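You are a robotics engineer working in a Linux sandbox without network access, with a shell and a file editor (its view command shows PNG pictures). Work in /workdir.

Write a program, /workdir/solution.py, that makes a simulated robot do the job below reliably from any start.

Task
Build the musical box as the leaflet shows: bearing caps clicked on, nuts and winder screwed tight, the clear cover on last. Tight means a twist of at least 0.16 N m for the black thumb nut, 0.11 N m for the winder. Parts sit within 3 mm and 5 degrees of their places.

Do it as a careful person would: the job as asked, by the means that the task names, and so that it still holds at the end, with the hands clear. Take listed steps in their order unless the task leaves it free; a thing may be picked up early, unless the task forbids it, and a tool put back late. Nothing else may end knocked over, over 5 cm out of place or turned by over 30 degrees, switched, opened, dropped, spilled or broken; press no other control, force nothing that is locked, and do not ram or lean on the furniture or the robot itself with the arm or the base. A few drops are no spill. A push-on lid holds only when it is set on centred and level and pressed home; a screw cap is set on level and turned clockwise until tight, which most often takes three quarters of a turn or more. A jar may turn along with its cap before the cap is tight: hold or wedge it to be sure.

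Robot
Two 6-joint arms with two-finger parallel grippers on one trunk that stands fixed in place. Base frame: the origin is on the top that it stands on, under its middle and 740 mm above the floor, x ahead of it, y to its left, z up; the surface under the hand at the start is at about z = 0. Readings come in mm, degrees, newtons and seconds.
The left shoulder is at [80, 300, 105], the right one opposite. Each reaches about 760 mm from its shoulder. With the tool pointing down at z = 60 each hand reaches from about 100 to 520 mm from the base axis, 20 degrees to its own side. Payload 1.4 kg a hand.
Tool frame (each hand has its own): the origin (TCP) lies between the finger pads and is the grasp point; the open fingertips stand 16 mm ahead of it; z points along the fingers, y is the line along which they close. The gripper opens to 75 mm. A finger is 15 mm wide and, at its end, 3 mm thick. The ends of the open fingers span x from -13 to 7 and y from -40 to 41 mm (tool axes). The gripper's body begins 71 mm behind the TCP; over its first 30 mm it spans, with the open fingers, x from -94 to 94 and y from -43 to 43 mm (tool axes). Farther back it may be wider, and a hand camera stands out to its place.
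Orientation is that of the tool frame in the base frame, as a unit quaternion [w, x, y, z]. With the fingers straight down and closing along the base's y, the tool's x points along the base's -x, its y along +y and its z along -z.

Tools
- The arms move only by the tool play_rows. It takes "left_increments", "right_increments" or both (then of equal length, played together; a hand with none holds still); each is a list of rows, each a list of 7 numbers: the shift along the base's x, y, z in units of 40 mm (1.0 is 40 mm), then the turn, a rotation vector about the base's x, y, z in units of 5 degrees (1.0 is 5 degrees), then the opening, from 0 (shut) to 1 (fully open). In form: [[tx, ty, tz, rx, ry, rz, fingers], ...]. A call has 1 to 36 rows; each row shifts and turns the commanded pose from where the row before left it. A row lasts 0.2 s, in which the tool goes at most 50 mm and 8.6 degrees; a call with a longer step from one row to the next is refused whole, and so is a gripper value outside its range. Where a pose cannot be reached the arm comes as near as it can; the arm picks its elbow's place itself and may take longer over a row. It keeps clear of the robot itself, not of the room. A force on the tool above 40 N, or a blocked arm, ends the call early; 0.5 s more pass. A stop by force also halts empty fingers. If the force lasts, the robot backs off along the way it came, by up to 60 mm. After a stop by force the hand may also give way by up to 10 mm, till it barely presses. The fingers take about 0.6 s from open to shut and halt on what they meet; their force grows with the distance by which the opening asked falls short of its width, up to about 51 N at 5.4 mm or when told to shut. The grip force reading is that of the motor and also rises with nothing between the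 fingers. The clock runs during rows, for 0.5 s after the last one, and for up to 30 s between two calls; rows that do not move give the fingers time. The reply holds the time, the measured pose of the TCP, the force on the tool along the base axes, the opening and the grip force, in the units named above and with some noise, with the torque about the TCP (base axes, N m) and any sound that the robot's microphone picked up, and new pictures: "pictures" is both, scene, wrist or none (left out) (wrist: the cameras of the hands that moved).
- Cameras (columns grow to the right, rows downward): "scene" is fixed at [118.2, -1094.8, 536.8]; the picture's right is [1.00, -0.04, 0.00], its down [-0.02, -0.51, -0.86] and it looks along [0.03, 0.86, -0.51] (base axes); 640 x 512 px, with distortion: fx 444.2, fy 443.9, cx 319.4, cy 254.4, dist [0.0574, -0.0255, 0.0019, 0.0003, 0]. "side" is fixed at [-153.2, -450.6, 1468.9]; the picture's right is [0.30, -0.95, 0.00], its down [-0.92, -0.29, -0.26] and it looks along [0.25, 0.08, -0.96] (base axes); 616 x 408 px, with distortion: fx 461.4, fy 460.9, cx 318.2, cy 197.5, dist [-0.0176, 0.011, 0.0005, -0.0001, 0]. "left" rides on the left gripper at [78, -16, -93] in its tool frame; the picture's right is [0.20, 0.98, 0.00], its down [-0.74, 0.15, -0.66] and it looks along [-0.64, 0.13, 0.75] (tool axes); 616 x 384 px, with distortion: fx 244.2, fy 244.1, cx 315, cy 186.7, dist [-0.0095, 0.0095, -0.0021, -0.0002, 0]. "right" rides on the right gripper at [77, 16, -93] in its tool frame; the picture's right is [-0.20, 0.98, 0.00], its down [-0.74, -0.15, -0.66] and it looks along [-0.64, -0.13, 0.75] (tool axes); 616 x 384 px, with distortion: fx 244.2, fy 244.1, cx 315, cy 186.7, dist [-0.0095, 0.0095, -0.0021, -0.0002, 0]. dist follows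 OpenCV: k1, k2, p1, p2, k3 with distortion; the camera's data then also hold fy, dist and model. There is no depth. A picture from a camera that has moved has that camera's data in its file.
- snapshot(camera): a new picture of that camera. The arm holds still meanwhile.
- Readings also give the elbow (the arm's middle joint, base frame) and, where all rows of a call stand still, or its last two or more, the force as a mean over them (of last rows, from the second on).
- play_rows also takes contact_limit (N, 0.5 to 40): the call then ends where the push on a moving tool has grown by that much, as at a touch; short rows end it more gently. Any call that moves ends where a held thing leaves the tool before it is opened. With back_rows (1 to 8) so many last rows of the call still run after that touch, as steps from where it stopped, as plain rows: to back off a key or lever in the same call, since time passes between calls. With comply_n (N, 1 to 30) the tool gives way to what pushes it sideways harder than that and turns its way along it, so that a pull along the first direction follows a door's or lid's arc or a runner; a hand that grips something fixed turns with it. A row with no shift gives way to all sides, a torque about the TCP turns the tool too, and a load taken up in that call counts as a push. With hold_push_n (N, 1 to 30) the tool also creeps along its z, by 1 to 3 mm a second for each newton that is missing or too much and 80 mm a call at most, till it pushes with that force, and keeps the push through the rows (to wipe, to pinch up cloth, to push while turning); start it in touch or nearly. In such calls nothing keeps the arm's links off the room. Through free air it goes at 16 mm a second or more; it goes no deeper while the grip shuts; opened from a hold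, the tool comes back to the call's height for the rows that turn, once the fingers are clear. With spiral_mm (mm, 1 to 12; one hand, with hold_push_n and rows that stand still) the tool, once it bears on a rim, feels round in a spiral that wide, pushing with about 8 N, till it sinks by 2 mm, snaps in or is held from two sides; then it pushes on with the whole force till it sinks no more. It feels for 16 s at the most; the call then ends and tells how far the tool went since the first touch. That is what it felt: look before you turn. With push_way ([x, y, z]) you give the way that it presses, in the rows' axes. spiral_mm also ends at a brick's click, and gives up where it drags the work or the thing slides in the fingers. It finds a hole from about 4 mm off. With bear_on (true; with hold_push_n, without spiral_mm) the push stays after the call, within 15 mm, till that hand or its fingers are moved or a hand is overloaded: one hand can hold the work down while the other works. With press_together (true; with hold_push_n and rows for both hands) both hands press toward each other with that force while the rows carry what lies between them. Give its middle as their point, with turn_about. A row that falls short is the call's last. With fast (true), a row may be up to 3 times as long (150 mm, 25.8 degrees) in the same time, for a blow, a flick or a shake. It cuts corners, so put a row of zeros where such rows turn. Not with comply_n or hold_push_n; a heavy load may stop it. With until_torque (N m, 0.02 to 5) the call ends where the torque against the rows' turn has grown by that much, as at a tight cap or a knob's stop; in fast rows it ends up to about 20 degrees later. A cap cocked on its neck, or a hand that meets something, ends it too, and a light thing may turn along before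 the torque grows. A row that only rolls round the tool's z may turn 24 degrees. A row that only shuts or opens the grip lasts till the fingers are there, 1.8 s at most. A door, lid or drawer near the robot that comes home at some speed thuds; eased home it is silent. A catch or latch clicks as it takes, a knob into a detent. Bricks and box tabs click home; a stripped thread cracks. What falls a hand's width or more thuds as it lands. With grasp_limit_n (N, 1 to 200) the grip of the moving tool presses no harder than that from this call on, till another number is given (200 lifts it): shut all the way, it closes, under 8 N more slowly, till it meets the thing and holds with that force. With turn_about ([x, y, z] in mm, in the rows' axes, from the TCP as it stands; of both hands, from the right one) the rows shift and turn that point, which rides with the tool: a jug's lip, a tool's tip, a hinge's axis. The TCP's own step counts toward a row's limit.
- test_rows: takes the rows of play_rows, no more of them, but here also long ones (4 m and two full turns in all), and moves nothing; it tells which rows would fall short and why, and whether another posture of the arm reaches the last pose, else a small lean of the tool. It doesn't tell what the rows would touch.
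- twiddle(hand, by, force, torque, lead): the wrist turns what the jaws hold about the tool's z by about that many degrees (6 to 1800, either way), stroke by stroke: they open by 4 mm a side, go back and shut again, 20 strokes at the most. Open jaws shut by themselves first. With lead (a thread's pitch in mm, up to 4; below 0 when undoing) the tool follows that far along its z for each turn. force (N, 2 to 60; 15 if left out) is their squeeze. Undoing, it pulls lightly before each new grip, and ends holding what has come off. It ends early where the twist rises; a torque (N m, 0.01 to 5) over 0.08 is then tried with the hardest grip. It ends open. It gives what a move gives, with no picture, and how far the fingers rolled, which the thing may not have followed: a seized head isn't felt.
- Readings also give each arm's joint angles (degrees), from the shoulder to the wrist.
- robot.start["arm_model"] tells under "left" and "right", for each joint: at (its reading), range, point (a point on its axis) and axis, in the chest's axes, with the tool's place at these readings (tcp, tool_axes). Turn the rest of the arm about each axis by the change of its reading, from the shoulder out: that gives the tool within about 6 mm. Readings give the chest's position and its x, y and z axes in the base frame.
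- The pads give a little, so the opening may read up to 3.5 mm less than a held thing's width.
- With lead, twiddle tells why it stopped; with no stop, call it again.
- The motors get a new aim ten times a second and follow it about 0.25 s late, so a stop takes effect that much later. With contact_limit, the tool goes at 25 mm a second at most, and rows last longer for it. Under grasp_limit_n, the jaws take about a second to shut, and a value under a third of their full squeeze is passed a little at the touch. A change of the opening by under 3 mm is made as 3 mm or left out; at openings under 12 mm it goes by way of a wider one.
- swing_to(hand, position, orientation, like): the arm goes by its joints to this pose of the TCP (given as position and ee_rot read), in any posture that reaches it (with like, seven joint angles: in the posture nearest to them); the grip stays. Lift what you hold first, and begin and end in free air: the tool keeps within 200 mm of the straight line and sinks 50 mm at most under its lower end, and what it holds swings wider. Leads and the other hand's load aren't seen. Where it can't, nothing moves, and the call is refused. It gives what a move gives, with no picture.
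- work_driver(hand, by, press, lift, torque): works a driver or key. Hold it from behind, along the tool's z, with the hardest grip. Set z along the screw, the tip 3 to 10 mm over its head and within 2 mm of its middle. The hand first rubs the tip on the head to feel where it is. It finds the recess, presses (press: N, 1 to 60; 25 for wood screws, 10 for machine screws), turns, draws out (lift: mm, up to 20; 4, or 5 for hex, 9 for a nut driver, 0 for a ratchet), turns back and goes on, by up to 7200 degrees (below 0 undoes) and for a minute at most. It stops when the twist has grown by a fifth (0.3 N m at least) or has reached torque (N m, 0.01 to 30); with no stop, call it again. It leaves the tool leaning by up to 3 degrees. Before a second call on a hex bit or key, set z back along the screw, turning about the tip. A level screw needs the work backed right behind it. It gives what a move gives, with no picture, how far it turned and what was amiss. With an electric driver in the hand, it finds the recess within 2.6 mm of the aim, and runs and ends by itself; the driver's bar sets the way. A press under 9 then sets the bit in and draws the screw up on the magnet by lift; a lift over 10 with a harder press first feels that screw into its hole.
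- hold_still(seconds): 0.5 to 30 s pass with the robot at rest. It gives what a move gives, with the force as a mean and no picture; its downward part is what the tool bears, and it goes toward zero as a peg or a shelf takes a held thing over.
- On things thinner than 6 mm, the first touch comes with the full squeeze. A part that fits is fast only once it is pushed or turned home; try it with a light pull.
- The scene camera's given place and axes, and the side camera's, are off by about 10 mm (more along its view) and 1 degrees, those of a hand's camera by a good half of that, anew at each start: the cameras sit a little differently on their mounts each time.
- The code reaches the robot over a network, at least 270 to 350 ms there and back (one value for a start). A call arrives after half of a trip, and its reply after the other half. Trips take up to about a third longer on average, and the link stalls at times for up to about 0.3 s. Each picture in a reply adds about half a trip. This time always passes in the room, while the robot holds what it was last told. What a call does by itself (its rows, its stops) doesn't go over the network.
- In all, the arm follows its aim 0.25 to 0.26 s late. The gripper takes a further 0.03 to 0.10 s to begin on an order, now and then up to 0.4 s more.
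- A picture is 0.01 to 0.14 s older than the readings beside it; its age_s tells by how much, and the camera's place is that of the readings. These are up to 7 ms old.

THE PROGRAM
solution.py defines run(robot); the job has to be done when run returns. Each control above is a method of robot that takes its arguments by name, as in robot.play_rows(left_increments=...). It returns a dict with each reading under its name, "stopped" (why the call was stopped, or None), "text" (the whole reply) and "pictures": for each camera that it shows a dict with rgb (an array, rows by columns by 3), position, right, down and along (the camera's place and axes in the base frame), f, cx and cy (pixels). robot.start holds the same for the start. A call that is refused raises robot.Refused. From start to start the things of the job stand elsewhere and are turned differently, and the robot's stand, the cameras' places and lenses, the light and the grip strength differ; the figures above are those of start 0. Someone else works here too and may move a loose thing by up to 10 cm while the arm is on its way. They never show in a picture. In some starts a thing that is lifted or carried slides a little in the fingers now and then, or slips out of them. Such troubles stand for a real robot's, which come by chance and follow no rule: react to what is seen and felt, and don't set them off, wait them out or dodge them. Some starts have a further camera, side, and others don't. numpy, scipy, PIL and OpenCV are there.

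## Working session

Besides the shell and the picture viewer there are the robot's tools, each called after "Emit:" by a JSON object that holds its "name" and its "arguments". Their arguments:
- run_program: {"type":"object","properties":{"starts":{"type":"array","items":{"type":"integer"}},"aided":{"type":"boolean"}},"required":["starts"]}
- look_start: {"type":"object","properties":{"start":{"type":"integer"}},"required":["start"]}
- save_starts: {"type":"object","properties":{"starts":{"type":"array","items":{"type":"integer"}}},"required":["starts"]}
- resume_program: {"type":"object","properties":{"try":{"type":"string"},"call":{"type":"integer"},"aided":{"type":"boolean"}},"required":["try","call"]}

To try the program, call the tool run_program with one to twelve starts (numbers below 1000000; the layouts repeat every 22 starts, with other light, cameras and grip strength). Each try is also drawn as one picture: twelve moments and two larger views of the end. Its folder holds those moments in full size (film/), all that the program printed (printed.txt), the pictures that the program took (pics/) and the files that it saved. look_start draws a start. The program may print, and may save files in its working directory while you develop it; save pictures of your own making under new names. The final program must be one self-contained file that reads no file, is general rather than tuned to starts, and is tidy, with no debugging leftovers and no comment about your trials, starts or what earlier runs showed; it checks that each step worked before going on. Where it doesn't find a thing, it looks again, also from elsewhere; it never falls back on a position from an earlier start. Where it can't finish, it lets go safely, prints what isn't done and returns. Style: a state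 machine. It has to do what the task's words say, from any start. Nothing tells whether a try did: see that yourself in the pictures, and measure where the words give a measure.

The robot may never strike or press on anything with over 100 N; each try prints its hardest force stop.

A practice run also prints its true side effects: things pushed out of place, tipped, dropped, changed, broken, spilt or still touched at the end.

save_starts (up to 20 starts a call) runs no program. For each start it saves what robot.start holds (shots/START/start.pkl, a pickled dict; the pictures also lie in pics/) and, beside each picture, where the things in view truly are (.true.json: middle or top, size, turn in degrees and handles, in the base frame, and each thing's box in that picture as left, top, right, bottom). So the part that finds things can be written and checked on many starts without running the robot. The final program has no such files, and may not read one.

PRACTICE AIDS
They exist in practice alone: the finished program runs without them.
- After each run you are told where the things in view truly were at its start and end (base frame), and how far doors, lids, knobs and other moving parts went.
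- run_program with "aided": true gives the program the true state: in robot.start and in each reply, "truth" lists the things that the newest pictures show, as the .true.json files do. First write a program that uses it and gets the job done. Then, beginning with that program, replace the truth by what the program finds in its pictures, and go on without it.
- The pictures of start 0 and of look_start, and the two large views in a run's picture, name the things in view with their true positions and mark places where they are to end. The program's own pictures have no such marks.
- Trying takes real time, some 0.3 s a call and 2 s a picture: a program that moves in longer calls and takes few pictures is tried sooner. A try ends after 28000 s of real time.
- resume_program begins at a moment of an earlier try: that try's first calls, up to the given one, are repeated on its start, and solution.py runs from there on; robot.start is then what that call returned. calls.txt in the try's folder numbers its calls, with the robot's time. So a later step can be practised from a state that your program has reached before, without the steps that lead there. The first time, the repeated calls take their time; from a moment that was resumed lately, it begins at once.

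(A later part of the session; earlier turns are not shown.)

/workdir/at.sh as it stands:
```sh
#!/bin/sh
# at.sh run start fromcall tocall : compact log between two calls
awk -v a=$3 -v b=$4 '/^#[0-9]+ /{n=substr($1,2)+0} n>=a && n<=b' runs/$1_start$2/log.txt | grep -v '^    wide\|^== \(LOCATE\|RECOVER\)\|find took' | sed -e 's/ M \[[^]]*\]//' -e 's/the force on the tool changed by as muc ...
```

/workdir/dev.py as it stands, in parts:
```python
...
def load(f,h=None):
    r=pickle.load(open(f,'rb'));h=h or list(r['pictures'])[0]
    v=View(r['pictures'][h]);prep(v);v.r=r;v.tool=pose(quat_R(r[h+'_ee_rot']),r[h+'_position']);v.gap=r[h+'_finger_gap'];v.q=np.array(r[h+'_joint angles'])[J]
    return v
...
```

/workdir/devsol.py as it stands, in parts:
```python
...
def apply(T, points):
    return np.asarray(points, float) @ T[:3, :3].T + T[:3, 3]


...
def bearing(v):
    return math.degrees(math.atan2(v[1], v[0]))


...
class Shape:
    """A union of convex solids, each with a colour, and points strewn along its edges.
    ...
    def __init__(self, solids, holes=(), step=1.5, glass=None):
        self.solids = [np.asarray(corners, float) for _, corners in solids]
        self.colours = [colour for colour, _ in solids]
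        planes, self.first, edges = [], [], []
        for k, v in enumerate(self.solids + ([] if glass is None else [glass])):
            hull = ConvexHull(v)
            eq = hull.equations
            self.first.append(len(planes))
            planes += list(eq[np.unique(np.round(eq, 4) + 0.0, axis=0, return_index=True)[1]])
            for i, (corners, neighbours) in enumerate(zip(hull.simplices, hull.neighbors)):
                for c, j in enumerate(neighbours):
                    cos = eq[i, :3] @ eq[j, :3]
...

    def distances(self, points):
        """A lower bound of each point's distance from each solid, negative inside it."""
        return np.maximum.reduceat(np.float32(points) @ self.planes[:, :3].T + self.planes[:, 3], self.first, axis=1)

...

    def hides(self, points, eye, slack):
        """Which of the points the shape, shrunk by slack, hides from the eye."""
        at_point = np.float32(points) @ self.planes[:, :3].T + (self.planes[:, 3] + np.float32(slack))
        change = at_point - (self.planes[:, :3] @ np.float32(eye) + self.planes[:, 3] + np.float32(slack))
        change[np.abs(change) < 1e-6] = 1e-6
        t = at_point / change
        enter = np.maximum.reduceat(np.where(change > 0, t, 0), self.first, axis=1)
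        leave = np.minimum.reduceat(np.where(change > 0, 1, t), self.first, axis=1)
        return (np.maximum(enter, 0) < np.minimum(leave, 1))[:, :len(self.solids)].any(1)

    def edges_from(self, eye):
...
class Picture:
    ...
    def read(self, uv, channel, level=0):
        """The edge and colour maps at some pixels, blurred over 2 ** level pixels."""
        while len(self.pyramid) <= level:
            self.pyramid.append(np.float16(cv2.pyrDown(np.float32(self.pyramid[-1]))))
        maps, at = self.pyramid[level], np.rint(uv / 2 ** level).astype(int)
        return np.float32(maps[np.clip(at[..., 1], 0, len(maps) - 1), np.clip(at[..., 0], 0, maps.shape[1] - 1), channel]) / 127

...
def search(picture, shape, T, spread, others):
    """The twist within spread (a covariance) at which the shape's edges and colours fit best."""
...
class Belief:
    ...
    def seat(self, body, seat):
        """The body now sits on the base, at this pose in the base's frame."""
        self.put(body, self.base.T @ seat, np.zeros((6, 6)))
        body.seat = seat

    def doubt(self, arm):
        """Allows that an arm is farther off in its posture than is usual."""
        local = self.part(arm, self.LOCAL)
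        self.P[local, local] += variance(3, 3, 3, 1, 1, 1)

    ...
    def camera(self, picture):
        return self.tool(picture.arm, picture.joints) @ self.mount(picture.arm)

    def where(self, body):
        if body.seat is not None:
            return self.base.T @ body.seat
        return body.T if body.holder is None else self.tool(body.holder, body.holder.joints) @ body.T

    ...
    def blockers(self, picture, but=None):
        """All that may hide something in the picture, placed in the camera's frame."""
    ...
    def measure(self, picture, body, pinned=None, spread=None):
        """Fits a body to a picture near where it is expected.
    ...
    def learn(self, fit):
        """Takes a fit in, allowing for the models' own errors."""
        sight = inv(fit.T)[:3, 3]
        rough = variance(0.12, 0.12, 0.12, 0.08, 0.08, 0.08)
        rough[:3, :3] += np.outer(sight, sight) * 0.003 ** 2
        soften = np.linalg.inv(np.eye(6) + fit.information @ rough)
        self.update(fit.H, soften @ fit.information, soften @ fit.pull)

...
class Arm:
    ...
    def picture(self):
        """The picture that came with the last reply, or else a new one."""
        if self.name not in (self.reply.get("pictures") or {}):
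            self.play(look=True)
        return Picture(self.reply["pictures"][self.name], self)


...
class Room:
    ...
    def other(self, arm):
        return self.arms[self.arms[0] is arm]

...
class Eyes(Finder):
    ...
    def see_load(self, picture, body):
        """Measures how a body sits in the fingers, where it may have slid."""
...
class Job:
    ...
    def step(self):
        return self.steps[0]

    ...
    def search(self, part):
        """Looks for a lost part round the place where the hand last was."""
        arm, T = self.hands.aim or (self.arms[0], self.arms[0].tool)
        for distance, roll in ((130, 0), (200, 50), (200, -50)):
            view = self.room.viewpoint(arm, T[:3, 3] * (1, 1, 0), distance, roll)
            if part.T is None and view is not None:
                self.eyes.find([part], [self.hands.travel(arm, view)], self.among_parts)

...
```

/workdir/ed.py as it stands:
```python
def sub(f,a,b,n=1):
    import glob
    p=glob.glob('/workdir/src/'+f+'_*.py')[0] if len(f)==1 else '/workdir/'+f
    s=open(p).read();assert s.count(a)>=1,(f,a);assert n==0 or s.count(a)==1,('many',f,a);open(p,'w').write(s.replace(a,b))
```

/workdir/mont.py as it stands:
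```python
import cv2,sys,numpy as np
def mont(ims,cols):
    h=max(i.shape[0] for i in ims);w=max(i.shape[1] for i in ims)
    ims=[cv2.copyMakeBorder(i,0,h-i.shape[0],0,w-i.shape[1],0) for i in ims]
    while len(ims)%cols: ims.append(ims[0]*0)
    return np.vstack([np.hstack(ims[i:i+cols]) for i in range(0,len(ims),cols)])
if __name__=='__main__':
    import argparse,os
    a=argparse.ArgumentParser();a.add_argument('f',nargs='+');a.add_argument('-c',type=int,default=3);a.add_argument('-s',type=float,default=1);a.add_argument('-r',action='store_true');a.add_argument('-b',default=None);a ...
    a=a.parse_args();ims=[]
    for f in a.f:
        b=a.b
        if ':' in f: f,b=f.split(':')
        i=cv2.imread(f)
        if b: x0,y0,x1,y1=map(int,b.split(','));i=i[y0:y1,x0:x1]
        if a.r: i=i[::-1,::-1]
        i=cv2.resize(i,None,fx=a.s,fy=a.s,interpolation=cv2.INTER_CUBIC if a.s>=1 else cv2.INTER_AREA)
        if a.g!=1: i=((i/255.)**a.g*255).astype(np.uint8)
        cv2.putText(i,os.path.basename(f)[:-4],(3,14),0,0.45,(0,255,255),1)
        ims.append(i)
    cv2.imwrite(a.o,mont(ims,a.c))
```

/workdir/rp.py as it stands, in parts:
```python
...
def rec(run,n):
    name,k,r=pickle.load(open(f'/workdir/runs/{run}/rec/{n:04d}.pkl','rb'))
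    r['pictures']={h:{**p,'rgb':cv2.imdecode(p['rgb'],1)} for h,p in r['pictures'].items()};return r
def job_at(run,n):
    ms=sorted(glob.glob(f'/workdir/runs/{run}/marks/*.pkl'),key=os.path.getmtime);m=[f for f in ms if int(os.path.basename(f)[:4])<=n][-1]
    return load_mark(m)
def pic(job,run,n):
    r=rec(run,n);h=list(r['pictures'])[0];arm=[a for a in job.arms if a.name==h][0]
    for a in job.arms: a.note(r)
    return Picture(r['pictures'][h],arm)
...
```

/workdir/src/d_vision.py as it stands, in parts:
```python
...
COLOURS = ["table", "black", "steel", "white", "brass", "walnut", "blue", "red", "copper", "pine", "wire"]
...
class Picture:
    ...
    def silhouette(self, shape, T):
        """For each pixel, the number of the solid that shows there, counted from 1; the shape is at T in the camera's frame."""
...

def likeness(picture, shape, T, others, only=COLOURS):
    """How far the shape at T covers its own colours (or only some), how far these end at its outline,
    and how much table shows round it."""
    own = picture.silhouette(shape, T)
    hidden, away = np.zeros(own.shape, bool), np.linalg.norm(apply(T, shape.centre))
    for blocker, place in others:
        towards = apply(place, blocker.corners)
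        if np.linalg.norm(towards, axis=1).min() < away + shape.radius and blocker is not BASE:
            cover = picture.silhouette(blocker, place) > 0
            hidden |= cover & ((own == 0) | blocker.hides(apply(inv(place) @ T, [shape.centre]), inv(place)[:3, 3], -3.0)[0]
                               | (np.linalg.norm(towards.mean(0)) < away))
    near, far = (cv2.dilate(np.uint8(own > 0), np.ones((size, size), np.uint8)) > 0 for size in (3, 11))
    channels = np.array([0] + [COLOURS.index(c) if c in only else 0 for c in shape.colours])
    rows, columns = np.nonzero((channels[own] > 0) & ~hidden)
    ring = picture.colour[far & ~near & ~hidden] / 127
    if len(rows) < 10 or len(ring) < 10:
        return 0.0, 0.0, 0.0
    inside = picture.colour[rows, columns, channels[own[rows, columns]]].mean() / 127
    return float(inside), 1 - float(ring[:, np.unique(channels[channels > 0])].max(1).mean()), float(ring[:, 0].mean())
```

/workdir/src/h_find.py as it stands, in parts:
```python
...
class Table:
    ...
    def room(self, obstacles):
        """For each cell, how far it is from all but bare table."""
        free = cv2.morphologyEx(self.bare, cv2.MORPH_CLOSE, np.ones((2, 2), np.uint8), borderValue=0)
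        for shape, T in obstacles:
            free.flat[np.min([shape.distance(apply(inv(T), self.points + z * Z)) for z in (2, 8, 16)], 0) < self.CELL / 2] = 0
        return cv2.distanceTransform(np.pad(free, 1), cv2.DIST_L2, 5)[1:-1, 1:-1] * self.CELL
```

```bash
cd /workdir; cp -r src old/src_1750; ls runs | tail -12; cat mock.py | head -90; cat hz.py | head -40; for s in 22 23 24 25 26 27 28 29 30 31; do echo "-- $s"; grep '^!!' runs/017_start$s/log.txt | cut -c12-60 | sed 's/ @.*//' | sort | uniq -c | tr '\n' ';'; echo; done
```

```text
015_start8
016_start1
017_start22
017_start23
017_start24
017_start25
017_start26
017_start27
017_start28
017_start29
017_start30
017_start31
# kinematic mock: catches plain errors and checks the clearance along all ways
import sys,os,pickle,numpy as np
os.chdir('/workdir');sys.path.insert(0,'/workdir');os.environ['MODS']='abc'
exec(open('hz.py').read());_tp,_tb=true_parts,true_base
from devsol import *
DEV['mock']=1
class Mock:
    Refused=RuntimeError
    def __init__(m,s):
        m.start=pickle.load(open(f'/workdir/shots/{s}/start.pkl','rb'));m.r=dict(m.start);m.T={};m.turned=0;m.worst={}
        for h in('left','right'):
            w,x,y,z=m.r[h+'_ee_rot'];m.T[h]=pose(Rotation.from_quat([x,y,z,w]).as_matrix(),m.r[h+'_position'])
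    def test_rows(m,**k): m.tests=getattr(m,'tests',0)+1;return dict(text='fine')
    def play_rows(m,**k):
        r=m.r=dict(m.r);r['stopped']=None;r['pictures']={};r['text']='';job=DEV['job'];st=DEV['state']
        for h in('left','right'):
            arm=job.arms[h=='left'];rows=k.get(h+'_increments',());assert len(rows)<=36
            for row in rows:
                f=3 if k.get('fast') else 1
                assert np.linalg.norm(row[:3])<=1.25*f and np.linalg.norm(row[3:6])*5<=8.6*f and 0<=row[6]<=1,row
                T=pose(spin(np.array(row[3:6])*5)@m.T[h][:3,:3],m.T[h][:3,3]+np.array(row[:3])*40);r['t']+=.2
                if 'contact_limit' in k and row[2]<0:
                    b=Bulk(arm,T,arm.gap,arm.load);hit=b.height()<-.3
                    if st in('insert','press') and arm.load: hit=(T@arm.load.T)[2,3]<job.step.seat[2,3]+(5 if job.step.thread else -.5)
                    if hit:
                        r['stopped']='force'
                        if k['contact_limit']>10: r['text']='heard: snap'
                        break
                if 'until_torque' in k:
                    if m.turned>900: r['stopped']='torque';break
                    m.turned+=abs(row[5])*5
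                if st!='screw': m.turned=0
                m.T[h]=T;w=0
                if st in('grasp','set_down','insert','plan','recover'): w=arm.grasp.width if arm.load else job.leg.grip.width
                if st=='screw': w=KINDS[job.step.name].grips[0].width
                if st=='hand_over': w=arm.grasp.width if arm.load else 31.6
                r[h+'_finger_gap']=max(w,row[6]*75) if row[6]==0 else row[6]*75
                r[h+'_position']=T[:3,3].round(2).tolist();r[h+'_ee_rot']=np.roll(Rotation.from_matrix(T[:3,:3]).as_quat(),1)
                q=joints_for(T,arm.side);assert leeway(q)>-.5,(st,q)
                if len(rows)>4 and not k.keys()&{'contact_limit','until_torque','fast'} and job.belief.base.T is not None:
                    o=job.room.other(arm);c=Bulk(arm,T,arm.gap,arm.load).clearance(job.room.obstacles(),job.room.bulk(o,o.joints))
                    if c<2: m.worst[DEV['calls']+1]=min(m.worst.get(DEV['calls']+1,9),round(c))
        r['t']+=.9;return r
_way=Room.way
def way(self,arm,goal):
    try: return _way(self,arm,goal)
    except Setback:
        o=self.other(arm)
        for q in(arm.joints,goal):
            b=self.bulk(arm,q);print('  q',q,'h %.0f'%b.height(),'self %.0f'%b.clearance([]),'other %.0f'%b.clearance([],self.bulk(o,o.joints)),[(i,round(c)) for i,x in enumerate(self.obstacles()) for c in[b.from_shape(*x,25)] if c<20])
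        raise
Room.way=way
def survey(job):
    B=job.belief;Z6=np.zeros((6,6));DEV['job']=job;DEV['state']='survey';B.put(B.base,_tb(s),Z6);B.put(job.leaflet,B.base.T@shift(248,-200),Z6);job.leaflet.shape=LEAFLET_WALL;job.room.fixtures.append((NEIGHBOURS,B.base.T.copy()))
    tp=_tp(s)
    for k,T in tp: B.put(next(b for b in job.parts if b.name==k and b.T is None),T,Z6)
    d=dict(tp);B.put(job.comb_rest,d['comb']@shift(20,0,-14),Z6)
    if d['cylinder'][2,3]>19.5: B.put(job.cylinder_rest,flat(*d['cylinder'][:2,3],0,bearing(d['cylinder'][:,0])),Z6)
    TB=job.eyes.table;p=TB.points;TB.bare.flat[(p[:,0]>-30)&(p[:,0]<500)&(p[:,1]>B.base.T[1,3]-490)&(p[:,1]<150)]=1
    for sh,T in job.room.obstacles(): TB.bare.flat[sh.distance(apply(inv(T),p+4*Z))<8]=0
    for a in job.arms[::-1]: job.sweep(a)
    return State.CALIBRATE
Job.survey=survey;Eyes.look=lambda *a:None
for n in('see_base','see_load','see_lying','see_around','watch','find'): setattr(Eyes,n,lambda *a:True)
Eyes.inspect=lambda e,p,b:DEV['job'].step.seat
Belief.feel=lambda *a:None
import hashlib
for s in map(int,sys.argv[1:]):
    _T=true_parts;os.chdir('/workdir');tp_=_tp(s);_tp0=_tp;_tp=lambda s,v=tp_:v
    os.makedirs(f'/tmp/mock_start{s}',exist_ok=True);os.chdir(f'/tmp/mock_start{s}');os.system('rm -rf log.txt fit rec');DEV['calls']=0
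    t=time.time();m=Mock(s);run(m);print(s,'calls',DEV['calls'],'t %.0f'%DEV['last']['t'],'cpu %.0f'%(time.time()-t),'tight',m.worst,'tests',getattr(m,'tests',0),flush=True);_tp=_tp0
exec(open('dv.py').read())
from truth import things
NAMES={'pinned cylinder':'cylinder','steel comb':'comb','copper clamp bar':'bar','spring barrel':'barrel','governor wheel':'wheel','air brake':'brake','clear cover':'cover','bearing cap':'cap','black thumb nut':'nut','winder':'winder'}
BY={0:-160,5:-160,7:-160,8:-160,19:-160,2:40,11:40,20:40,10:90,21:90,14:-60}
SURV=[0,1,2,3,4,5,9,10,13,14,20,21]
def true_pose(t):
    k=NAMES[t['name']];x,y,z=t['centre'];yaw=t['yaw'];f=t['foot_top_z'][0]
    if k=='cap': return flat(x,y,0,yaw+90)@CAP_LYING
    if k=='winder': return flat(x,y,0,yaw)@WINDER_LYING
    if k=="cylinder": return flat(x,y,z,yaw+180)@turn(1,-1.7 if z<16 else 0)
    if k in('comb','bar','cover'): return flat(x,y,f,yaw+90)
    return flat(x,y,0,yaw)
def true_base(s): s%=22;return flat(225 if s in(13,21) else 275,BY.get(s,140),0,0)
def true_parts(s):
    out=[]
    for t in things(s):
        if t['name'] in NAMES:
            k=NAMES[t['name']];T=true_pose(t)
            if not any(a==k and np.linalg.norm(b[:3,3]-T[:3,3])<14 for a,b in out): out.append((k,T))
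    return out
def start_of(s):
    d=f'runs/008_start{s}/'
    return rd(f'shots/{s}/start.pkl'),[rd(f) for f in sorted(glob.glob(d+'right_survey*.pkl'))]
-- 22
     11 it is not to be found;      1 it slipped out of the fingers;
-- 23
      8 it is not to be found;      1 it is not where it was;      1 no hand can take it there;
-- 24
      4 it does not go in;      1 it is not where it was;      1 it slipped out of the fingers;      1 the arm fell short;
-- 25
     11 it does not go in;      1 it is not fast yet;      1 no hand can take it there;      1 something is in the way of putting it down;
-- 26
      8 it is not to be found;      1 it is not where it was;      1 no hand can take it there;
-- 27
      1 it is not to be found;      1 it is not where it was;      1 it slipped out of the fingers;      1 the arm fell short;
-- 28
      8 it is not to be found;      1 it is not where it was;      1 no hand can take it there;
-- 29
      1 it slipped out of the fingers;      4 no hand can take it there;      6 the fingers met something on their way down;
-- 30
      2 it does not go in;      2 it is not where it was;      3 it slipped out of the fingers;      1 no hand can take it there;      2 the hands can't meet;      9 the other hand does not see it;
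-- 31
      1 it is not where it was;      1 it slipped out of the fingers;      2 no hand can take it there;      7 the fingers did not close on it;      1 there is no room for the fingers;
```

```bash
cd /workdir; cat > st1.py <<'E'
import re,glob,collections,numpy as np
base=collections.defaultdict(list);load=collections.defaultdict(list);gaps=collections.defaultdict(list)
for f in sorted(glob.glob('runs/01[5-7]_start*/log.txt')):
    L=open(f).read().split('\n');st=''
    for i,l in enumerate(L):
        if l.startswith('=='): st=' '.join(l.split()[1:3])
        m=re.match(r'\s+meas base sup (\S+) share (\S+) surp (\S+)',l)
        if m and st.split()[0] in('INSERT',): base[st].append([float(x) for x in m.groups()])
        m=re.match(r'\s+wide (\w+) sup (\S+) share (\S+) surp (\S+) \[\] \[(.*)\]',l)
        if m:
            n=re.match(r'\s+meas \w+ sup (\S+) share (\S+) surp (\S+)',L[i-1])
            load[m[1]].append((float(n[1]),float(n[3]),float(m[2]),float(m[4]),m[5],f[5:16],st,i))
        if l.startswith('#') and st.startswith('GRASP') and 'gap' in l:
            g=re.search(r'gap (\S+) (\S+)',l)
            if float(g[2])>30: gaps[st].append(float(g[1]))
for k,v in base.items(): v=np.array(v);print(k,len(v),'sup',np.percentile(v[:,0],[0,10,50,100]).round(2),'share',np.percentile(v[:,1],[0,50]).round(2),'surp max',v[:,2].max())
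for k,v in load.items():
    print(k,len(v),'sup',np.percentile([x[0] for x in v],[0,10,50,100]).round(2))
    for x in v:
        if x[2]>x[0]+.08: print('    ',x[:4],re.sub(' +',' ',x[4]),*x[5:])
for k,v in gaps.items(): print(k,np.percentile(v,[0,10,50,90,100]).round(1))
E
python st1.py
```

```text
INSERT cylinder 25 sup [0.6  0.61 0.65 0.71] share [0.3  0.39] surp max 4.2
INSERT cap 42 sup [0.38 0.65 0.7  0.74] share [0.23 0.29] surp max 4.4
INSERT brake 5 sup [0.64 0.64 0.68 0.7 ] share [0.42 0.45] surp max 5.6
INSERT wheel 4 sup [0.66 0.66 0.68 0.72] share [0.11 0.26] surp max 3.4
INSERT cover 4 sup [0.49 0.52 0.58 0.62] share [0.14 0.32] surp max 1.8
INSERT barrel 21 sup [0.61 0.64 0.67 0.72] share [0.29 0.36] surp max 4.0
INSERT winder 7 sup [0.6  0.61 0.64 0.7 ] share [0.36 0.39] surp max 4.4
INSERT comb 23 sup [0.55 0.58 0.66 0.81] share [0.08 0.15] surp max 5.9
INSERT bar 40 sup [0.51 0.54 0.65 0.78] share [0.08 0.15] surp max 3.5
INSERT nut 10 sup [0.58 0.59 0.63 0.75] share [0.23 0.46] surp max 4.0
cylinder 36 sup [0.59 0.6  0.65 0.73]
cap 134 sup [0.41 0.59 0.67 0.8 ]
     (0.6, 1.8, 0.68, 2.6) -0.46 -1.03 0.73 -2.45 0.71 -5.62 015_start1/ SET_DOWN cap 167
     (0.67, 0.9, 0.77, 3.2)  0.08 10.48 -1.41 34.01 -1.61 -0.37 017_start25 INSERT cap 179
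     (0.64, 1.4, 0.73, 2.3)  0.17 1.85 0.3 -6.63 -0.81 -4.54 017_start30 GRASP cap 170
     (0.63, 1.5, 0.77, 1.7) -0.08 -3.45 -2.47 -8.73 -1.24 0.38 017_start30 SET_DOWN cap 332
brake 6 sup [0.51 0.52 0.63 0.68]
wheel 8 sup [0.65 0.66 0.7  0.8 ]
cover 6 sup [0.52 0.54 0.58 0.61]
barrel 25 sup [0.64 0.65 0.69 0.77]
winder 26 sup [0.47 0.48 0.55 0.7 ]
comb 40 sup [0.55 0.62 0.67 0.78]
bar 64 sup [0.67 0.73 0.76 0.83]
     (0.67, 1.3, 0.76, 2.2)  0.88 0.59 -1.76 2.28 -2.15 0.61 015_start8/ INSERT bar 128
nut 15 sup [0.67 0.68 0.76 0.84]
GRASP cylinder [ 0.   0.  27.2 27.3 27.4]
GRASP cap [16.8 25.9 26.1 26.2 26.3]
GRASP brake [0.  3.1 7.7 7.8 7.8]
GRASP wheel [10.4 10.4 10.4 10.6 10.6]
GRASP cover [22.9 22.9 22.9 22.9 22.9]
GRASP barrel [ 0.   3.4 33.6 33.7 33.7]
GRASP winder [10.1 10.1 10.8 10.8 10.8]
GRASP comb [ 0.   0.  53.5 53.6 53.7]
GRASP bar [16.7 16.8 16.8 17.  17. ]
GRASP nut [20.6 20.6 21.5 22.  22. ]
```

```bash
cd /workdir; cat ed.py; cat > e1.py <<'E'
from ed import sub
sub('b','''        self.colours = [colour for colour, _ in solids]
''','''        self.colours, self.holes = [colour for colour, _ in solids], holes
''')
sub('b','''    def distances(self, points):''','''    def joined(self, other, T):
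        """The union with another shape that is placed at T."""
        solids = [*zip(self.colours, self.solids), *zip(other.colours, (apply(T, solid) for solid in other.solids))]
        return Shape(solids, [*self.holes, *((*apply(T, hole[:3]), hole[3]) for hole in other.holes)])

    def distances(self, points):''')
sub('b','''    def hides(self, points, eye, slack):
        """Which of the points the shape, shrunk by slack, hides from the eye."""
        at_point = np.float32(points) @ self.planes[:, :3].T + (self.planes[:, 3] + np.float32(slack))
        change = at_point - (self.planes[:, :3] @ np.float32(eye) + self.planes[:, 3] + np.float32(slack))
        change[np.abs(change) < 1e-6] = 1e-6
        t = at_point / change
        enter = np.maximum.reduceat(np.where(change > 0, t, 0), self.first, axis=1)
        leave = np.minimum.reduceat(np.where(change > 0, 1, t), self.first, axis=1)
        return (np.maximum(enter, 0) < np.minimum(leave, 1))[:, :len(self.solids)].any(1)
''','''    def depths(self, origins, rays, slack=0.0):
        """After how many of its lengths each ray meets each solid, shrunk by slack; inf where it misses."""
        outside = np.float32(origins) @ self.planes[:, :3].T + (self.planes[:, 3] + np.float32(slack))
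        nearing = -np.float32(rays) @ self.planes[:, :3].T
        nearing[np.abs(nearing) < 1e-6] = 1e-6
        t = outside / nearing
        enter = np.maximum(0, np.maximum.reduceat(np.where(nearing > 0, t, 0), self.first, axis=1))
        leave = np.minimum.reduceat(np.where(nearing > 0, np.inf, t), self.first, axis=1)
        return np.where(enter < leave, enter, np.inf)[:, :len(self.solids)]

    def hides(self, points, eye, slack):
        """Which of the points the shape, shrunk by slack, hides from the eye."""
        return self.depths(eye, points - eye, slack).min(1) < 1
''')
s=open('src/d_vision.py').read();i=s.index('def likeness(')
s=s[:i]+'''def depths_along(rays, shape, T):
    """How deep in the picture some rays from the camera meet each solid of a shape that is at T in its frame."""
    return shape.depths(inv(T)[:3, 3], rays @ T[:3, :3])


def likeness(picture, shape, T, others, only=COLOURS):
    """How far the shape at T covers its own colours (or only some), how far these end at its outline,
    and how much table shows round it."""
    own = np.uint8(picture.silhouette(shape, T) > 0)
    near, far = (cv2.dilate(own, np.ones((size, size), np.uint8)) for size in (3, 11))
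    inner, ring = (at[::1 + len(at) // 600] for at in (np.argwhere(own), np.argwhere(far > near)))
    if len(inner) < 10:
        return 0.0, 0.0, 0.0
    at = np.vstack([inner, ring])
    rays, colours = picture.rays(at[:, ::-1]), picture.colour[at[:, 0], at[:, 1]] / 127
    depths = depths_along(rays, shape, T)
    in_front = np.min([depths_along(rays, *other).min(1) for other in others], 0)
    channels = np.array([COLOURS.index(c) if c in only else 0 for c in shape.colours])
    shown = np.where(depths.min(1) < in_front + 1, channels[depths.argmin(1)], 0)[:len(inner)]
    if (shown > 0).sum() < 10:
        return 0.0, 0.0, 0.0
    inside = float(colours[np.nonzero(shown)[0], shown[shown > 0]].mean())
    ring = colours[len(inner):][np.isinf(in_front[len(inner):])]
    if len(ring) < 10:
        return inside, 1.0, 0.0
    return inside, 1 - float(ring[:, np.unique(channels[channels > 0])].max(1).mean()), float(ring[:, 0].mean())
'''
open('src/d_vision.py','w').write(s)
sub('e','''    def doubt(self, arm):''','''    def merge(self, body):
        """The body now counts as a piece of the base."""
        self.base.shape = self.base.shape.joined(body.shape, body.seat)
        self.bodies.remove(body)

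    def doubt(self, arm):''')
E
python e1.py; grep -n "does not go in" runs/017_start24/log.txt runs/017_start30/log.txt | cut -c1-60; grep -n '^== INSERT' runs/017_start24/log.txt runs/017_start30/log.txt | cut -c1-90
```

```text
def sub(f,a,b,n=1):
    import glob
    p=glob.glob('/workdir/src/'+f+'_*.py')[0] if len(f)==1 else '/workdir/'+f
    s=open(p).read();assert s.count(a)>=1,(f,a);assert n==0 or s.count(a)==1,('many',f,a);open(p,'w').write(s.replace(a,b))
runs/017_start24/log.txt:340:!! SETBACK it does not go in @ 
runs/017_start24/log.txt:366:!! SETBACK it does not go in @ 
runs/017_start24/log.txt:463:!! SETBACK it does not go in @ 
runs/017_start24/log.txt:491:!! SETBACK it does not go in @ 
runs/017_start30/log.txt:222:!! SETBACK it does not go in @ 
runs/017_start30/log.txt:248:!! SETBACK it does not go in @ 
runs/017_start24/log.txt:77:== INSERT cylinder  [call 31, setbacks 0, cpu 50, rss 249]
runs/017_start24/log.txt:197:== INSERT cap  [call 96, setbacks 1, cpu 76, rss 249]
runs/017_start24/log.txt:272:== INSERT cap  [call 124, setbacks 0, cpu 87, rss 249]
runs/017_start24/log.txt:315:== INSERT comb  [call 137, setbacks 0, cpu 90, rss 249]
runs/017_start24/log.txt:345:== INSERT comb  [call 147, setbacks 1, cpu 91, rss 249]
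runs/017_start24/log.txt:402:== INSERT comb  [call 171, setbacks 2, cpu 98, rss 249]
runs/017_start24/log.txt:446:== INSERT bar  [call 184, setbacks 0, cpu 101, rss 249]
runs/017_start24/log.txt:468:== INSERT bar  [call 190, setbacks 1, cpu 104, rss 249]
runs/017_start24/log.txt:526:== INSERT bar  [call 219, setbacks 2, cpu 109, rss 249]
runs/017_start24/log.txt:581:== INSERT nut  [call 237, setbacks 0, cpu 112, rss 249]
runs/017_start24/log.txt:663:== INSERT nut  [call 286, setbacks 0, cpu 117, rss 249]
runs/017_start24/log.txt:744:== INSERT barrel  [call 335, setbacks 0, cpu 123, rss 249]
runs/017_start24/log.txt:765:== INSERT barrel  [call 352, setbacks 1, cpu 127, rss 249]
runs/017_start24/log.txt:829:== INSERT winder  [call 380, setbacks 0, cpu 133, rss 249]
runs/017_start24/log.txt:901:== INSERT brake  [call 421, setbacks 0, cpu 138, rss 249]
runs/017_start24/log.txt:984:== INSERT wheel  [call 476, setbacks 1, cpu 157, rss 249]
runs/017_start24/log.txt:1025:== INSERT cover  [call 489, setbacks 0, cpu 160, rss 249]
runs/017_start30/log.txt:77:== INSERT cylinder  [call 29, setbacks 0, cpu 48, rss 252]
runs/017_start30/log.txt:197:== INSERT cap  [call 109, setbacks 1, cpu 95, rss 252]
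runs/017_start30/log.txt:227:== INSERT cap  [call 119, setbacks 2, cpu 97, rss 252]
runs/017_start30/log.txt:253:== INSERT cap  [call 127, setbacks 3, cpu 99, rss 252]
runs/017_start30/log.txt:356:== INSERT cap  [call 187, setbacks 0, cpu 131, rss 252]
runs/017_start30/log.txt:485:== INSERT cap  [call 278, setbacks 3, cpu 181, rss 252]
runs/017_start30/log.txt:552:== INSERT comb  [call 298, setbacks 1, cpu 189, rss 252]
runs/017_start30/log.txt:616:== INSERT bar  [call 319, setbacks 0, cpu 195, rss 252]
runs/017_start30/log.txt:674:== INSERT bar  [call 337, setbacks 2, cpu 201, rss 252]
runs/017_start30/log.txt:727:== INSERT bar  [call 357, setbacks 3, cpu 206, rss 252]
runs/017_start30/log.txt:775:== INSERT bar  [call 373, setbacks 4, cpu 212, rss 252]
runs/017_start30/log.txt:824:== INSERT nut  [call 388, setbacks 0, cpu 216, rss 252]
runs/017_start30/log.txt:899:== INSERT nut  [call 430, setbacks 0, cpu 222, rss 252]
runs/017_start30/log.txt:966:== INSERT barrel  [call 466, setbacks 0, cpu 226, rss 252]
```

```bash
cd /workdir; cat > t1.py <<'E'
exec(open('/workdir/rp.py').read())
import copy
for run,frm,calls in(('017_start24',137,(139,140)),('017_start24',171,(173,174)),('017_start24',184,(186,187)),('017_start24',219,(221,222))):
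  for mode in('plain','caps','all'):
    job=job_at(run,frm);B=job.belief
    for b in list(B.bodies):
        if b.seat is not None and (mode=='all' or mode=='caps' and b.name!='cylinder'): B.merge(b)
    ns=[n for n in range(frm+1,frm+7) if os.path.exists(f'runs/{run}/rec/{n:04d}.pkl') and rec(run,n)['pictures']][:2]
    for n in ns:
        p=pic(job,run,n);job.eyes.see_load(p,job.part);t=time.time();f=B.measure(p,B.base);dt=time.time()-t;B.learn(f)
        T=inv(B.base.T)@B.where(job.part)
        print(run,n,mode,'sup %.2f share %.2f surp %.1f'%(f.support,f.share,f.surprise),f.move,'off',T[:3,3]-job.step.seat[:3,3],'yaw %.1f'%bearing(T[:,0]),'%.2f'%dt)
E
python t1.py; W=150 ./at.sh 017 24 137 147
```

```text
017_start24 138 plain sup 0.60 share 0.19 surp 3.4 [ 0.27 -2.11  0.13 -0.04 -0.27  0.02] off [-1.89 -0.19 36.39] yaw -0.5 0.06
017_start24 139 plain sup 0.60 share 0.19 surp 2.4 [ 0.45 -0.35  0.67  0.07 -0.06 -0.05] off [ 2.63  0.58 25.92] yaw 0.1 0.05
017_start24 138 caps sup 0.59 share 0.27 surp 1.1 [ 0.25 -0.27  0.44  0.   -0.17  0.06] off [-1.98 -1.77 35.9 ] yaw -0.5 0.08
017_start24 139 caps sup 0.62 share 0.28 surp 2.2 [ 0.46 -0.17  0.54 -0.03 -0.03  0.01] off [ 2.54 -1.11 25.5 ] yaw 0.0 0.06
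017_start24 138 all sup 0.52 share 0.27 surp 1.1 [ 0.3  -0.16  0.61  0.05 -0.04  0.05] off [-2.19 -1.84 35.73] yaw -0.5 0.07
017_start24 139 all sup 0.55 share 0.29 surp 2.0 [ 0.45 -0.27  0.45 -0.05 -0.01 -0.03] off [ 2.35 -1.13 25.39] yaw 0.1 0.05
017_start24 172 plain sup 0.70 share 0.16 surp 1.3 [-0.18 -0.27  0.08 -0.2  -0.09 -0.15] off [-0.18  2.73 35.08] yaw 0.2 0.06
017_start24 173 plain sup 0.73 share 0.15 surp 2.2 [-0.41 -0.41  0.03 -0.04  0.01 -0.05] off [ 0.68 -1.37 27.83] yaw 0.2 0.05
017_start24 172 caps sup 0.60 share 0.24 surp 1.9 [-0.27 -0.02  0.62  0.01  0.17 -0.3 ] off [-0.47  2.81 34.7 ] yaw 0.3 0.07
017_start24 173 caps sup 0.63 share 0.23 surp 2.7 [-0.45 -0.47 -0.24  0.   -0.02 -0.01] off [ 0.45 -1.25 27.57] yaw 0.3 0.07
017_start24 172 all sup 0.56 share 0.30 surp 1.8 [-0.26 -0.    0.71  0.07  0.12 -0.26] off [-0.41  2.9  34.62] yaw 0.3 0.07
017_start24 173 all sup 0.57 share 0.29 surp 2.4 [-0.46 -0.32  0.03  0.06  0.   -0.04] off [ 0.5  -1.2  27.37] yaw 0.3 0.05
017_start24 185 plain sup 0.65 share 0.22 surp 3.1 [ 0.85 -1.79 -0.07 -0.   -0.06  0.07] off [ 1.49  2.31 32.65] yaw 0.3 0.07
017_start24 186 plain sup 0.68 share 0.19 surp 1.0 [-0.03 -0.07  0.25  0.11 -0.06  0.05] off [-0.47 -0.25 17.52] yaw -0.4 0.05
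017_start24 185 caps sup 0.58 share 0.36 surp 2.0 [ 1.13  0.33  0.27  0.08  0.03 -0.  ] off [ 1.17  0.52 32.06] yaw 0.4 0.11
017_start24 186 caps sup 0.59 share 0.34 surp 1.5 [-0.23  0.01  0.35 -0.04  0.05  0.14] off [-0.74 -2.09 16.88] yaw -0.4 0.05
017_start24 185 all sup 0.54 share 0.40 surp 2.2 [ 1.16  0.15 -0.32 -0.16  0.04  0.02] off [ 1.2   0.52 32.37] yaw 0.4 0.09
017_start24 186 all sup 0.59 share 0.37 surp 1.0 [-0.15  0.19  0.19  0.03  0.05  0.09] off [-0.75 -2.13 17.22] yaw -0.4 0.06
017_start24 220 plain sup 0.59 share 0.22 surp 2.6 [-0.69  1.77 -0.27  0.07  0.07 -0.03] off [ 1.1  -0.42 33.08] yaw 179.7 0.06
017_start24 221 plain sup 0.65 share 0.17 surp 1.8 [-0.2  -0.07  0.37 -0.02 -0.09 -0.16] off [ 1.01 -1.54 18.48] yaw 179.6 0.05
017_start24 220 caps sup 0.61 share 0.37 surp 1.8 [-1.01 -0.07  0.53  0.14  0.1  -0.03] off [ 1.37  1.39 32.31] yaw 179.7 0.07
017_start24 221 caps sup 0.61 share 0.33 surp 1.5 [-0.11 -0.18  0.33 -0.01  0.06 -0.11] off [ 0.99  0.34 17.71] yaw 179.5 0.05
017_start24 220 all sup 0.59 share 0.42 surp 2.0 [-1.01 -0.01  0.44  0.21  0.04 -0.09] off [ 1.47  1.38 32.39] yaw 179.8 0.08
017_start24 221 all sup 0.60 share 0.38 surp 2.2 [-0.12 -0.08  0.79  0.04 -0.03 -0.09] off [ 1.16  0.37 17.6 ] yaw 179.6 0.05
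#137 t346 r n3 [0.3 -0.2 30. -0. 0. 0.] pic -> p [299.2, -181.6, 60.4] F [-0.4, 0.4, -2.5] gap 53.4 52.0 
 meas comb sup 0.67 share 0.95 surp 3.1 [0.95 0.81 0.25] [0.84 -0.26 0.25 -0.03 0.54 -1.02]
== PLAN comb [call 137, setbacks 0]
 leg right * last part at [294.91 -177.06 42.04] cpu 0.0
== INSERT comb [call 137, setbacks 0]
#138 t350 r n10 [-42.7 212.2 50. -0.5 0.5 -2.9] pic -> p [254.3, 28.7, 110.6] F [-0.7, -1.5, -2.2] gap 53.4 52.1 
 off [-1.94 -1.84 35.72] tilt 0.4
 meas comb sup 0.64 share 0.95 surp 1.1 [0.83 0.89 0.32] [0.01 -0.16 0.44 -0.9 -0.24 -0.13]
 meas base sup 0.60 share 0.19 surp 3.4 [] [0.27 -2.11 0.13 -0.04 -0.27 0.02]
#139 t352 r n4 [2. 0.1 -10.8 1. 0.3 0.4] conta=8.0 pic -> p [259.2, 28.9, 100.7] F [0.2, 0.1, 0.0] gap 53.4 51.4 
 off [2.98 0.05 26.6] tilt 0.2
 meas comb sup 0.67 share 0.95 surp 1.2 [0.83 0.92 0.26] [0.01 0.38 -0.43 0.56 -0.32 -0.03]
 meas base sup 0.60 share 0.19 surp 2.4 [] [0.45 -0.35 0.67 0.07 -0.06 -0.05]
#140 t353 r n2 [-2.5 -0.4 -2.1 -0.6 0.1 -0.1] -> p [256.7, 29.1, 98.2] F [0.3, -0.8, -1.3] gap 53.4 51.8 
 off [0.11 0.65 23.37] tilt 0.3
#141 t354 r n2 [0. -0.5 0.4 -0.3 0. -0.2] -> p [256.4, 29.6, 98.7] F [-0.7, -0.2, -1.1] gap 53.4 51.9 
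 off [-0.11 1.07 23.83] tilt 0.3
#142 t356 r n2 [0.3 -1. -0.1 -0.1 0.2 0.2] -> p [257.0, 29.1, 98.1] F [-0.1, -0.5, -1.8] gap 53.4 51.8 
 off [0.39 0.52 23.21] tilt 0.2
#143 t358 r n5 [-0.4 -0.4 -7.5 0. -0.2 0.3] conta=6.0 -> p [256.5, 28.6, 95.1] F [-0.4, -0.3, -1.3] gap 53.4 52.3 STOP row 5 (right hand): contact
 off [-0.12 -0.09 20.21] tilt 0.2
#144 t375 r n2 [0. 0. 0. 0. 0. 0.] hold_=6.0 spira=3 push_=[0, 0, -1] -> p [254.6, 29.2, 93.4] F [-0.3, -1.9, 3.2] gap 53.4 51.8 the right tool went s
 off [-1.9 0.44 18.5] tilt 0.3
#145 t377 r n4 [-0.1 0.1 -6.5 0. -0. 0.] conta=6.0 -> p [254.5, 29.0, 93.9] F [1.1, -1.5, 0.5] gap 53.4 52.0 STOP row 3 (right hand): contact
 off [-1.93 0.16 18.98] tilt 0.6
#146 t394 r n2 [0. 0. 0. 0. 0. 0.] hold_=6.0 spira=3 push_=[0, 0, -1] -> p [255.0, 28.4, 93.3] F [0.2, 1.1, 5.0] gap 53.4 51.7 the right tool went sin
 off [-1.34 -0.08 18.61] tilt 1.2
!! SETBACK it does not go in @ insert < insert
#147 t396 r n5 [0.4 -0.4 30. 0. 0. 0.] -> p [252.2, 23.9, 120.1] F [-0.6, -0.3, -1.5] gap 53.4 51.5 
== PLAN comb [call 147, setbacks 1]
 leg right * last part at [244.38 31.47 97.62] cpu 0.0
== INSERT comb [call 147, setbacks 1]
```

```bash
cd /workdir; for x in "22 56" "27 55" "29 74" "30 51" "30 191" "30 292" "31 161" "24 336"; do set -- $x; echo "-- $x"; awk -v a=$2 '/^#[0-9]+ /{n=substr($1,2)+0} n>=a && n<=a+14' runs/017_start$1/log.txt | grep 'pictu\|FOUND\|left the' | cut -c1-125 | sed 's/\[[^]]*\]//;s/ F .*//' | tr '\n' '|'; echo; done
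```

```text
-- 22 56
#56 t162 r n23  pictu=wrist -> p [297.4, -296.8, 144.3]|#60 t168 r n11  pictu=wrist -> p [268.0, -295.7, 128.6]|#62 t173 r n5  pictu=wrist -> p [205.4, -258.5, 176.0]|#69 t180 r n10  pictu=wrist -> p [204.1, -332.0, 178.2]|
-- 27 55
#55 t177 r n4   -> p [120.2, 58.2, 31.3]|#58 t182 r n3  pictu=wrist -> p [116.8, 27.2, 129.4]|#60 t185 r n5  pictu=wrist -> p [78.3, 1.9, 192.8]|#61 t188 r n9  pictu=wrist -> p [145.5, -11.8, 189.7]|#63 t197 r n32  pictu=wrist -> p [7.1, -434.1, 169.6]|#65 t200 r n8  pictu=wrist -> p [126.9, -424.5, 169.3]|#67 t204 r n8  pictu=wrist -> p [199.8, -330.4, 170.1]|#69 t207 r n8  pictu=wrist -> p [173.4, -211.9, 171.2]|
-- 29 74
#74 t214 r n21  pictu=wrist -> p [130.4, -85.2, 47.7]|#76 t218 r n11  pictu=wrist -> p [121.2, -115.8, 131.3]|#78 t221 r n4  pictu=wrist -> p [80.5, -177.1, 178.7]|#80 t225 r n4  pictu=wrist -> p [117.4, -190.8, 176.0]|#87 t247 r n20  pictu=wrist -> p [172.7, -251.7, 52.5]|#88 t249 r n3  pictu=wrist -> p [176.0, -248.4, 33.6]|
-- 30 51
#51 t170 r n34  pictu=wrist -> p [140.8, -120.3, 91.8]|#56 t177 r n17  pictu=wrist -> p [128.5, -149.9, 127.1]|  FOUND cap  yaw 172 merit 0.32|#63 t193 r n15  pictu=wrist -> p [161.5, -52.1, 50.5]|#64 t194 r n3  pictu=wrist -> p [158.8, -62.0, 31.3]|#65 t197 r n7  conta=5.0 pictu=wrist -> p [158.9, -62.0, 18.6]|
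-- 30 191
#191 t481 r n19   -> p [180.2, -73.4, 170.6]|#192 t485 r n15  pictu=wrist -> p [165.8, -101.4, 129.0]|  FOUND cap  yaw 73 merit 0.49|#198 t499 r n11  pictu=wrist -> p [114.8, -89.0, 51.4]|#199 t501 r n3  pictu=wrist -> p [114.0, -87.3, 35.7]|#200 t503 r n7  conta=5.0 pictu=wrist -> p [113.2, -88.0, 18.9]|#203 t510 r n12  pictu=wrist -> p [105.6, -119.0, 128.3]|  FOUND cap  yaw 73 merit 0.39|
-- 30 292
#292 t690 r n3  pictu=wrist -> p [375.0, -404.2, 60.8]|#293 t694 r n15  pictu=wrist -> p [345.8, -394.9, 127.6]|  FOUND comb  yaw -0 merit 0.71|#294 t700 r n10  pictu=wrist -> p [373.6, -410.6, 61.4]|#295 t702 r n3  pictu=wrist -> p [374.2, -409.3, 43.8]|#298 t708 r n3  pictu=wrist -> p [375.8, -409.8, 61.5]|#299 t712 r n10  pictu=wrist -> p [252.9, -165.7, 108.7]|#300 t714 r n4  conta=8.0 pictu=wrist -> p [251.1, -162.6, 98.0]|
-- 31 161
#161 t377 r n10  pictu=wrist -> p [268.3, -85.4, 69.9]|#162 t379 r n3  pictu=wrist -> p [248.3, -108.0, 127.0]|  FOUND comb  yaw -16 merit 0.56|#164 t390 l n22  pictu=wrist -> p [296.8, -85.1, 72.8]|#165 t393 l n3  pictu=wrist -> p [302.6, -79.0, 48.5]|#171 t403 l n2  pictu=wrist -> p [305.7, -79.5, 63.2]|#172 t406 l n3  pictu=wrist -> p [300.1, -74.6, 47.8]|
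-- 24 336
#336 t1022 r n21   -> p [232.6, -366.9, 79.1]|#341 t1026 r n11  pictu=wrist -> p [201.8, -357.3, 130.1]|  FOUND barrel  yaw -3 merit 0.53|#348 t1035 r n18  pictu=wrist -> p [223.0, -378.7, 51.4]|#349 t1036 r n2  pictu=wrist -> p [223.3, -379.3, 41.8]|
```

```bash
cd /workdir; cat >> src/h_find.py <<'E'


class Clues:
    """Where a picture shows a lost part's colours though nothing known accounts for them, and where it shows other colours."""

    def __init__(self, picture, camera, known, colours):
        self.picture, self.view = picture, inv(camera)
        uv = np.moveaxis(np.mgrid[:picture.height:2, :picture.width:2][::-1], 0, -1)
        rays, depth, solid = picture.rays(uv).reshape(*uv.shape[:2], 3), np.full(uv.shape[:2], np.inf, np.float32), np.zeros(uv.shape[:2], int)
        for k, (shape, T) in enumerate(known, 1):
            at = np.nonzero(picture.silhouette(shape, T)[::2, ::2])
            depths = depths_along(rays[at], shape, T)
            solid[at] = np.where(depths.min(1) < depth[at], 100 * k + depths.argmin(1), solid[at])
            depth[at] = np.minimum(depths.min(1), depth[at])
        self.depth, self.news, self.lack = self.spread_out(depth, cv2.erode), {}, {}
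        for colour in colours:
            shown, usual = np.float32(picture.colour[..., COLOURS.index(colour)] / 127), np.zeros_like(depth)
            for k in np.unique(solid[solid > 0]):
                usual[solid == k] = np.percentile(shown[::2, ::2][solid == k], 85)
            self.news[colour], self.lack[colour] = np.maximum(0, shown - self.spread_out(usual, cv2.dilate)), 1 - shown

    def spread_out(self, coarse, how):
        return cv2.resize(how(coarse, np.ones((3, 3), np.uint8)), self.picture.rgb.shape[1::-1], interpolation=cv2.INTER_NEAREST)
E
cat > t2.py <<'E'
exec(open('/workdir/rp.py').read())
out=[]
for run,n,cols in(('017_start22',60,['steel']),('017_start24',348,['steel']),('017_start24',420,['steel'])):
  pass
def clues(run,n,cols,drop=None):
    job=job_at(run,n);B=job.belief;p=pic(job,run,n)
    for b in list(B.bodies):
        if b.seat is not None and b is not job.part: B.merge(b)
    cam=B.camera(p);t=time.time();c=Clues(p,cam,B.blockers(p)+[(s,inv(cam)@T) for s,T in job.room.fixtures],cols);print(time.time()-t)
    im=np.dstack([c.news[k] for k in cols]);return np.hstack([p.rgb[:,:,::-1],np.uint8(im*255)])
def firstpic(run,n):
    while not(os.path.exists(f'runs/{run}/rec/{n:04d}.pkl') and rec(run,n)['pictures']): n+=1
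    return n
ims=[clues('017_start22',60,['steel','black','white']),clues('017_start24',firstpic('017_start24',336+2),['steel','black','white']),clues('017_start24',firstpic('017_start24',484),['steel','black','white']),]
ims.append(clues('017_start24',firstpic('017_start24',422),['steel','black','white']))
cv2.imwrite('v/a.png',np.vstack(ims))
E
python t2.py
```

```text
0.2280898094177246
0.0734856128692627
0.10069084167480469
0.25365257263183594
```

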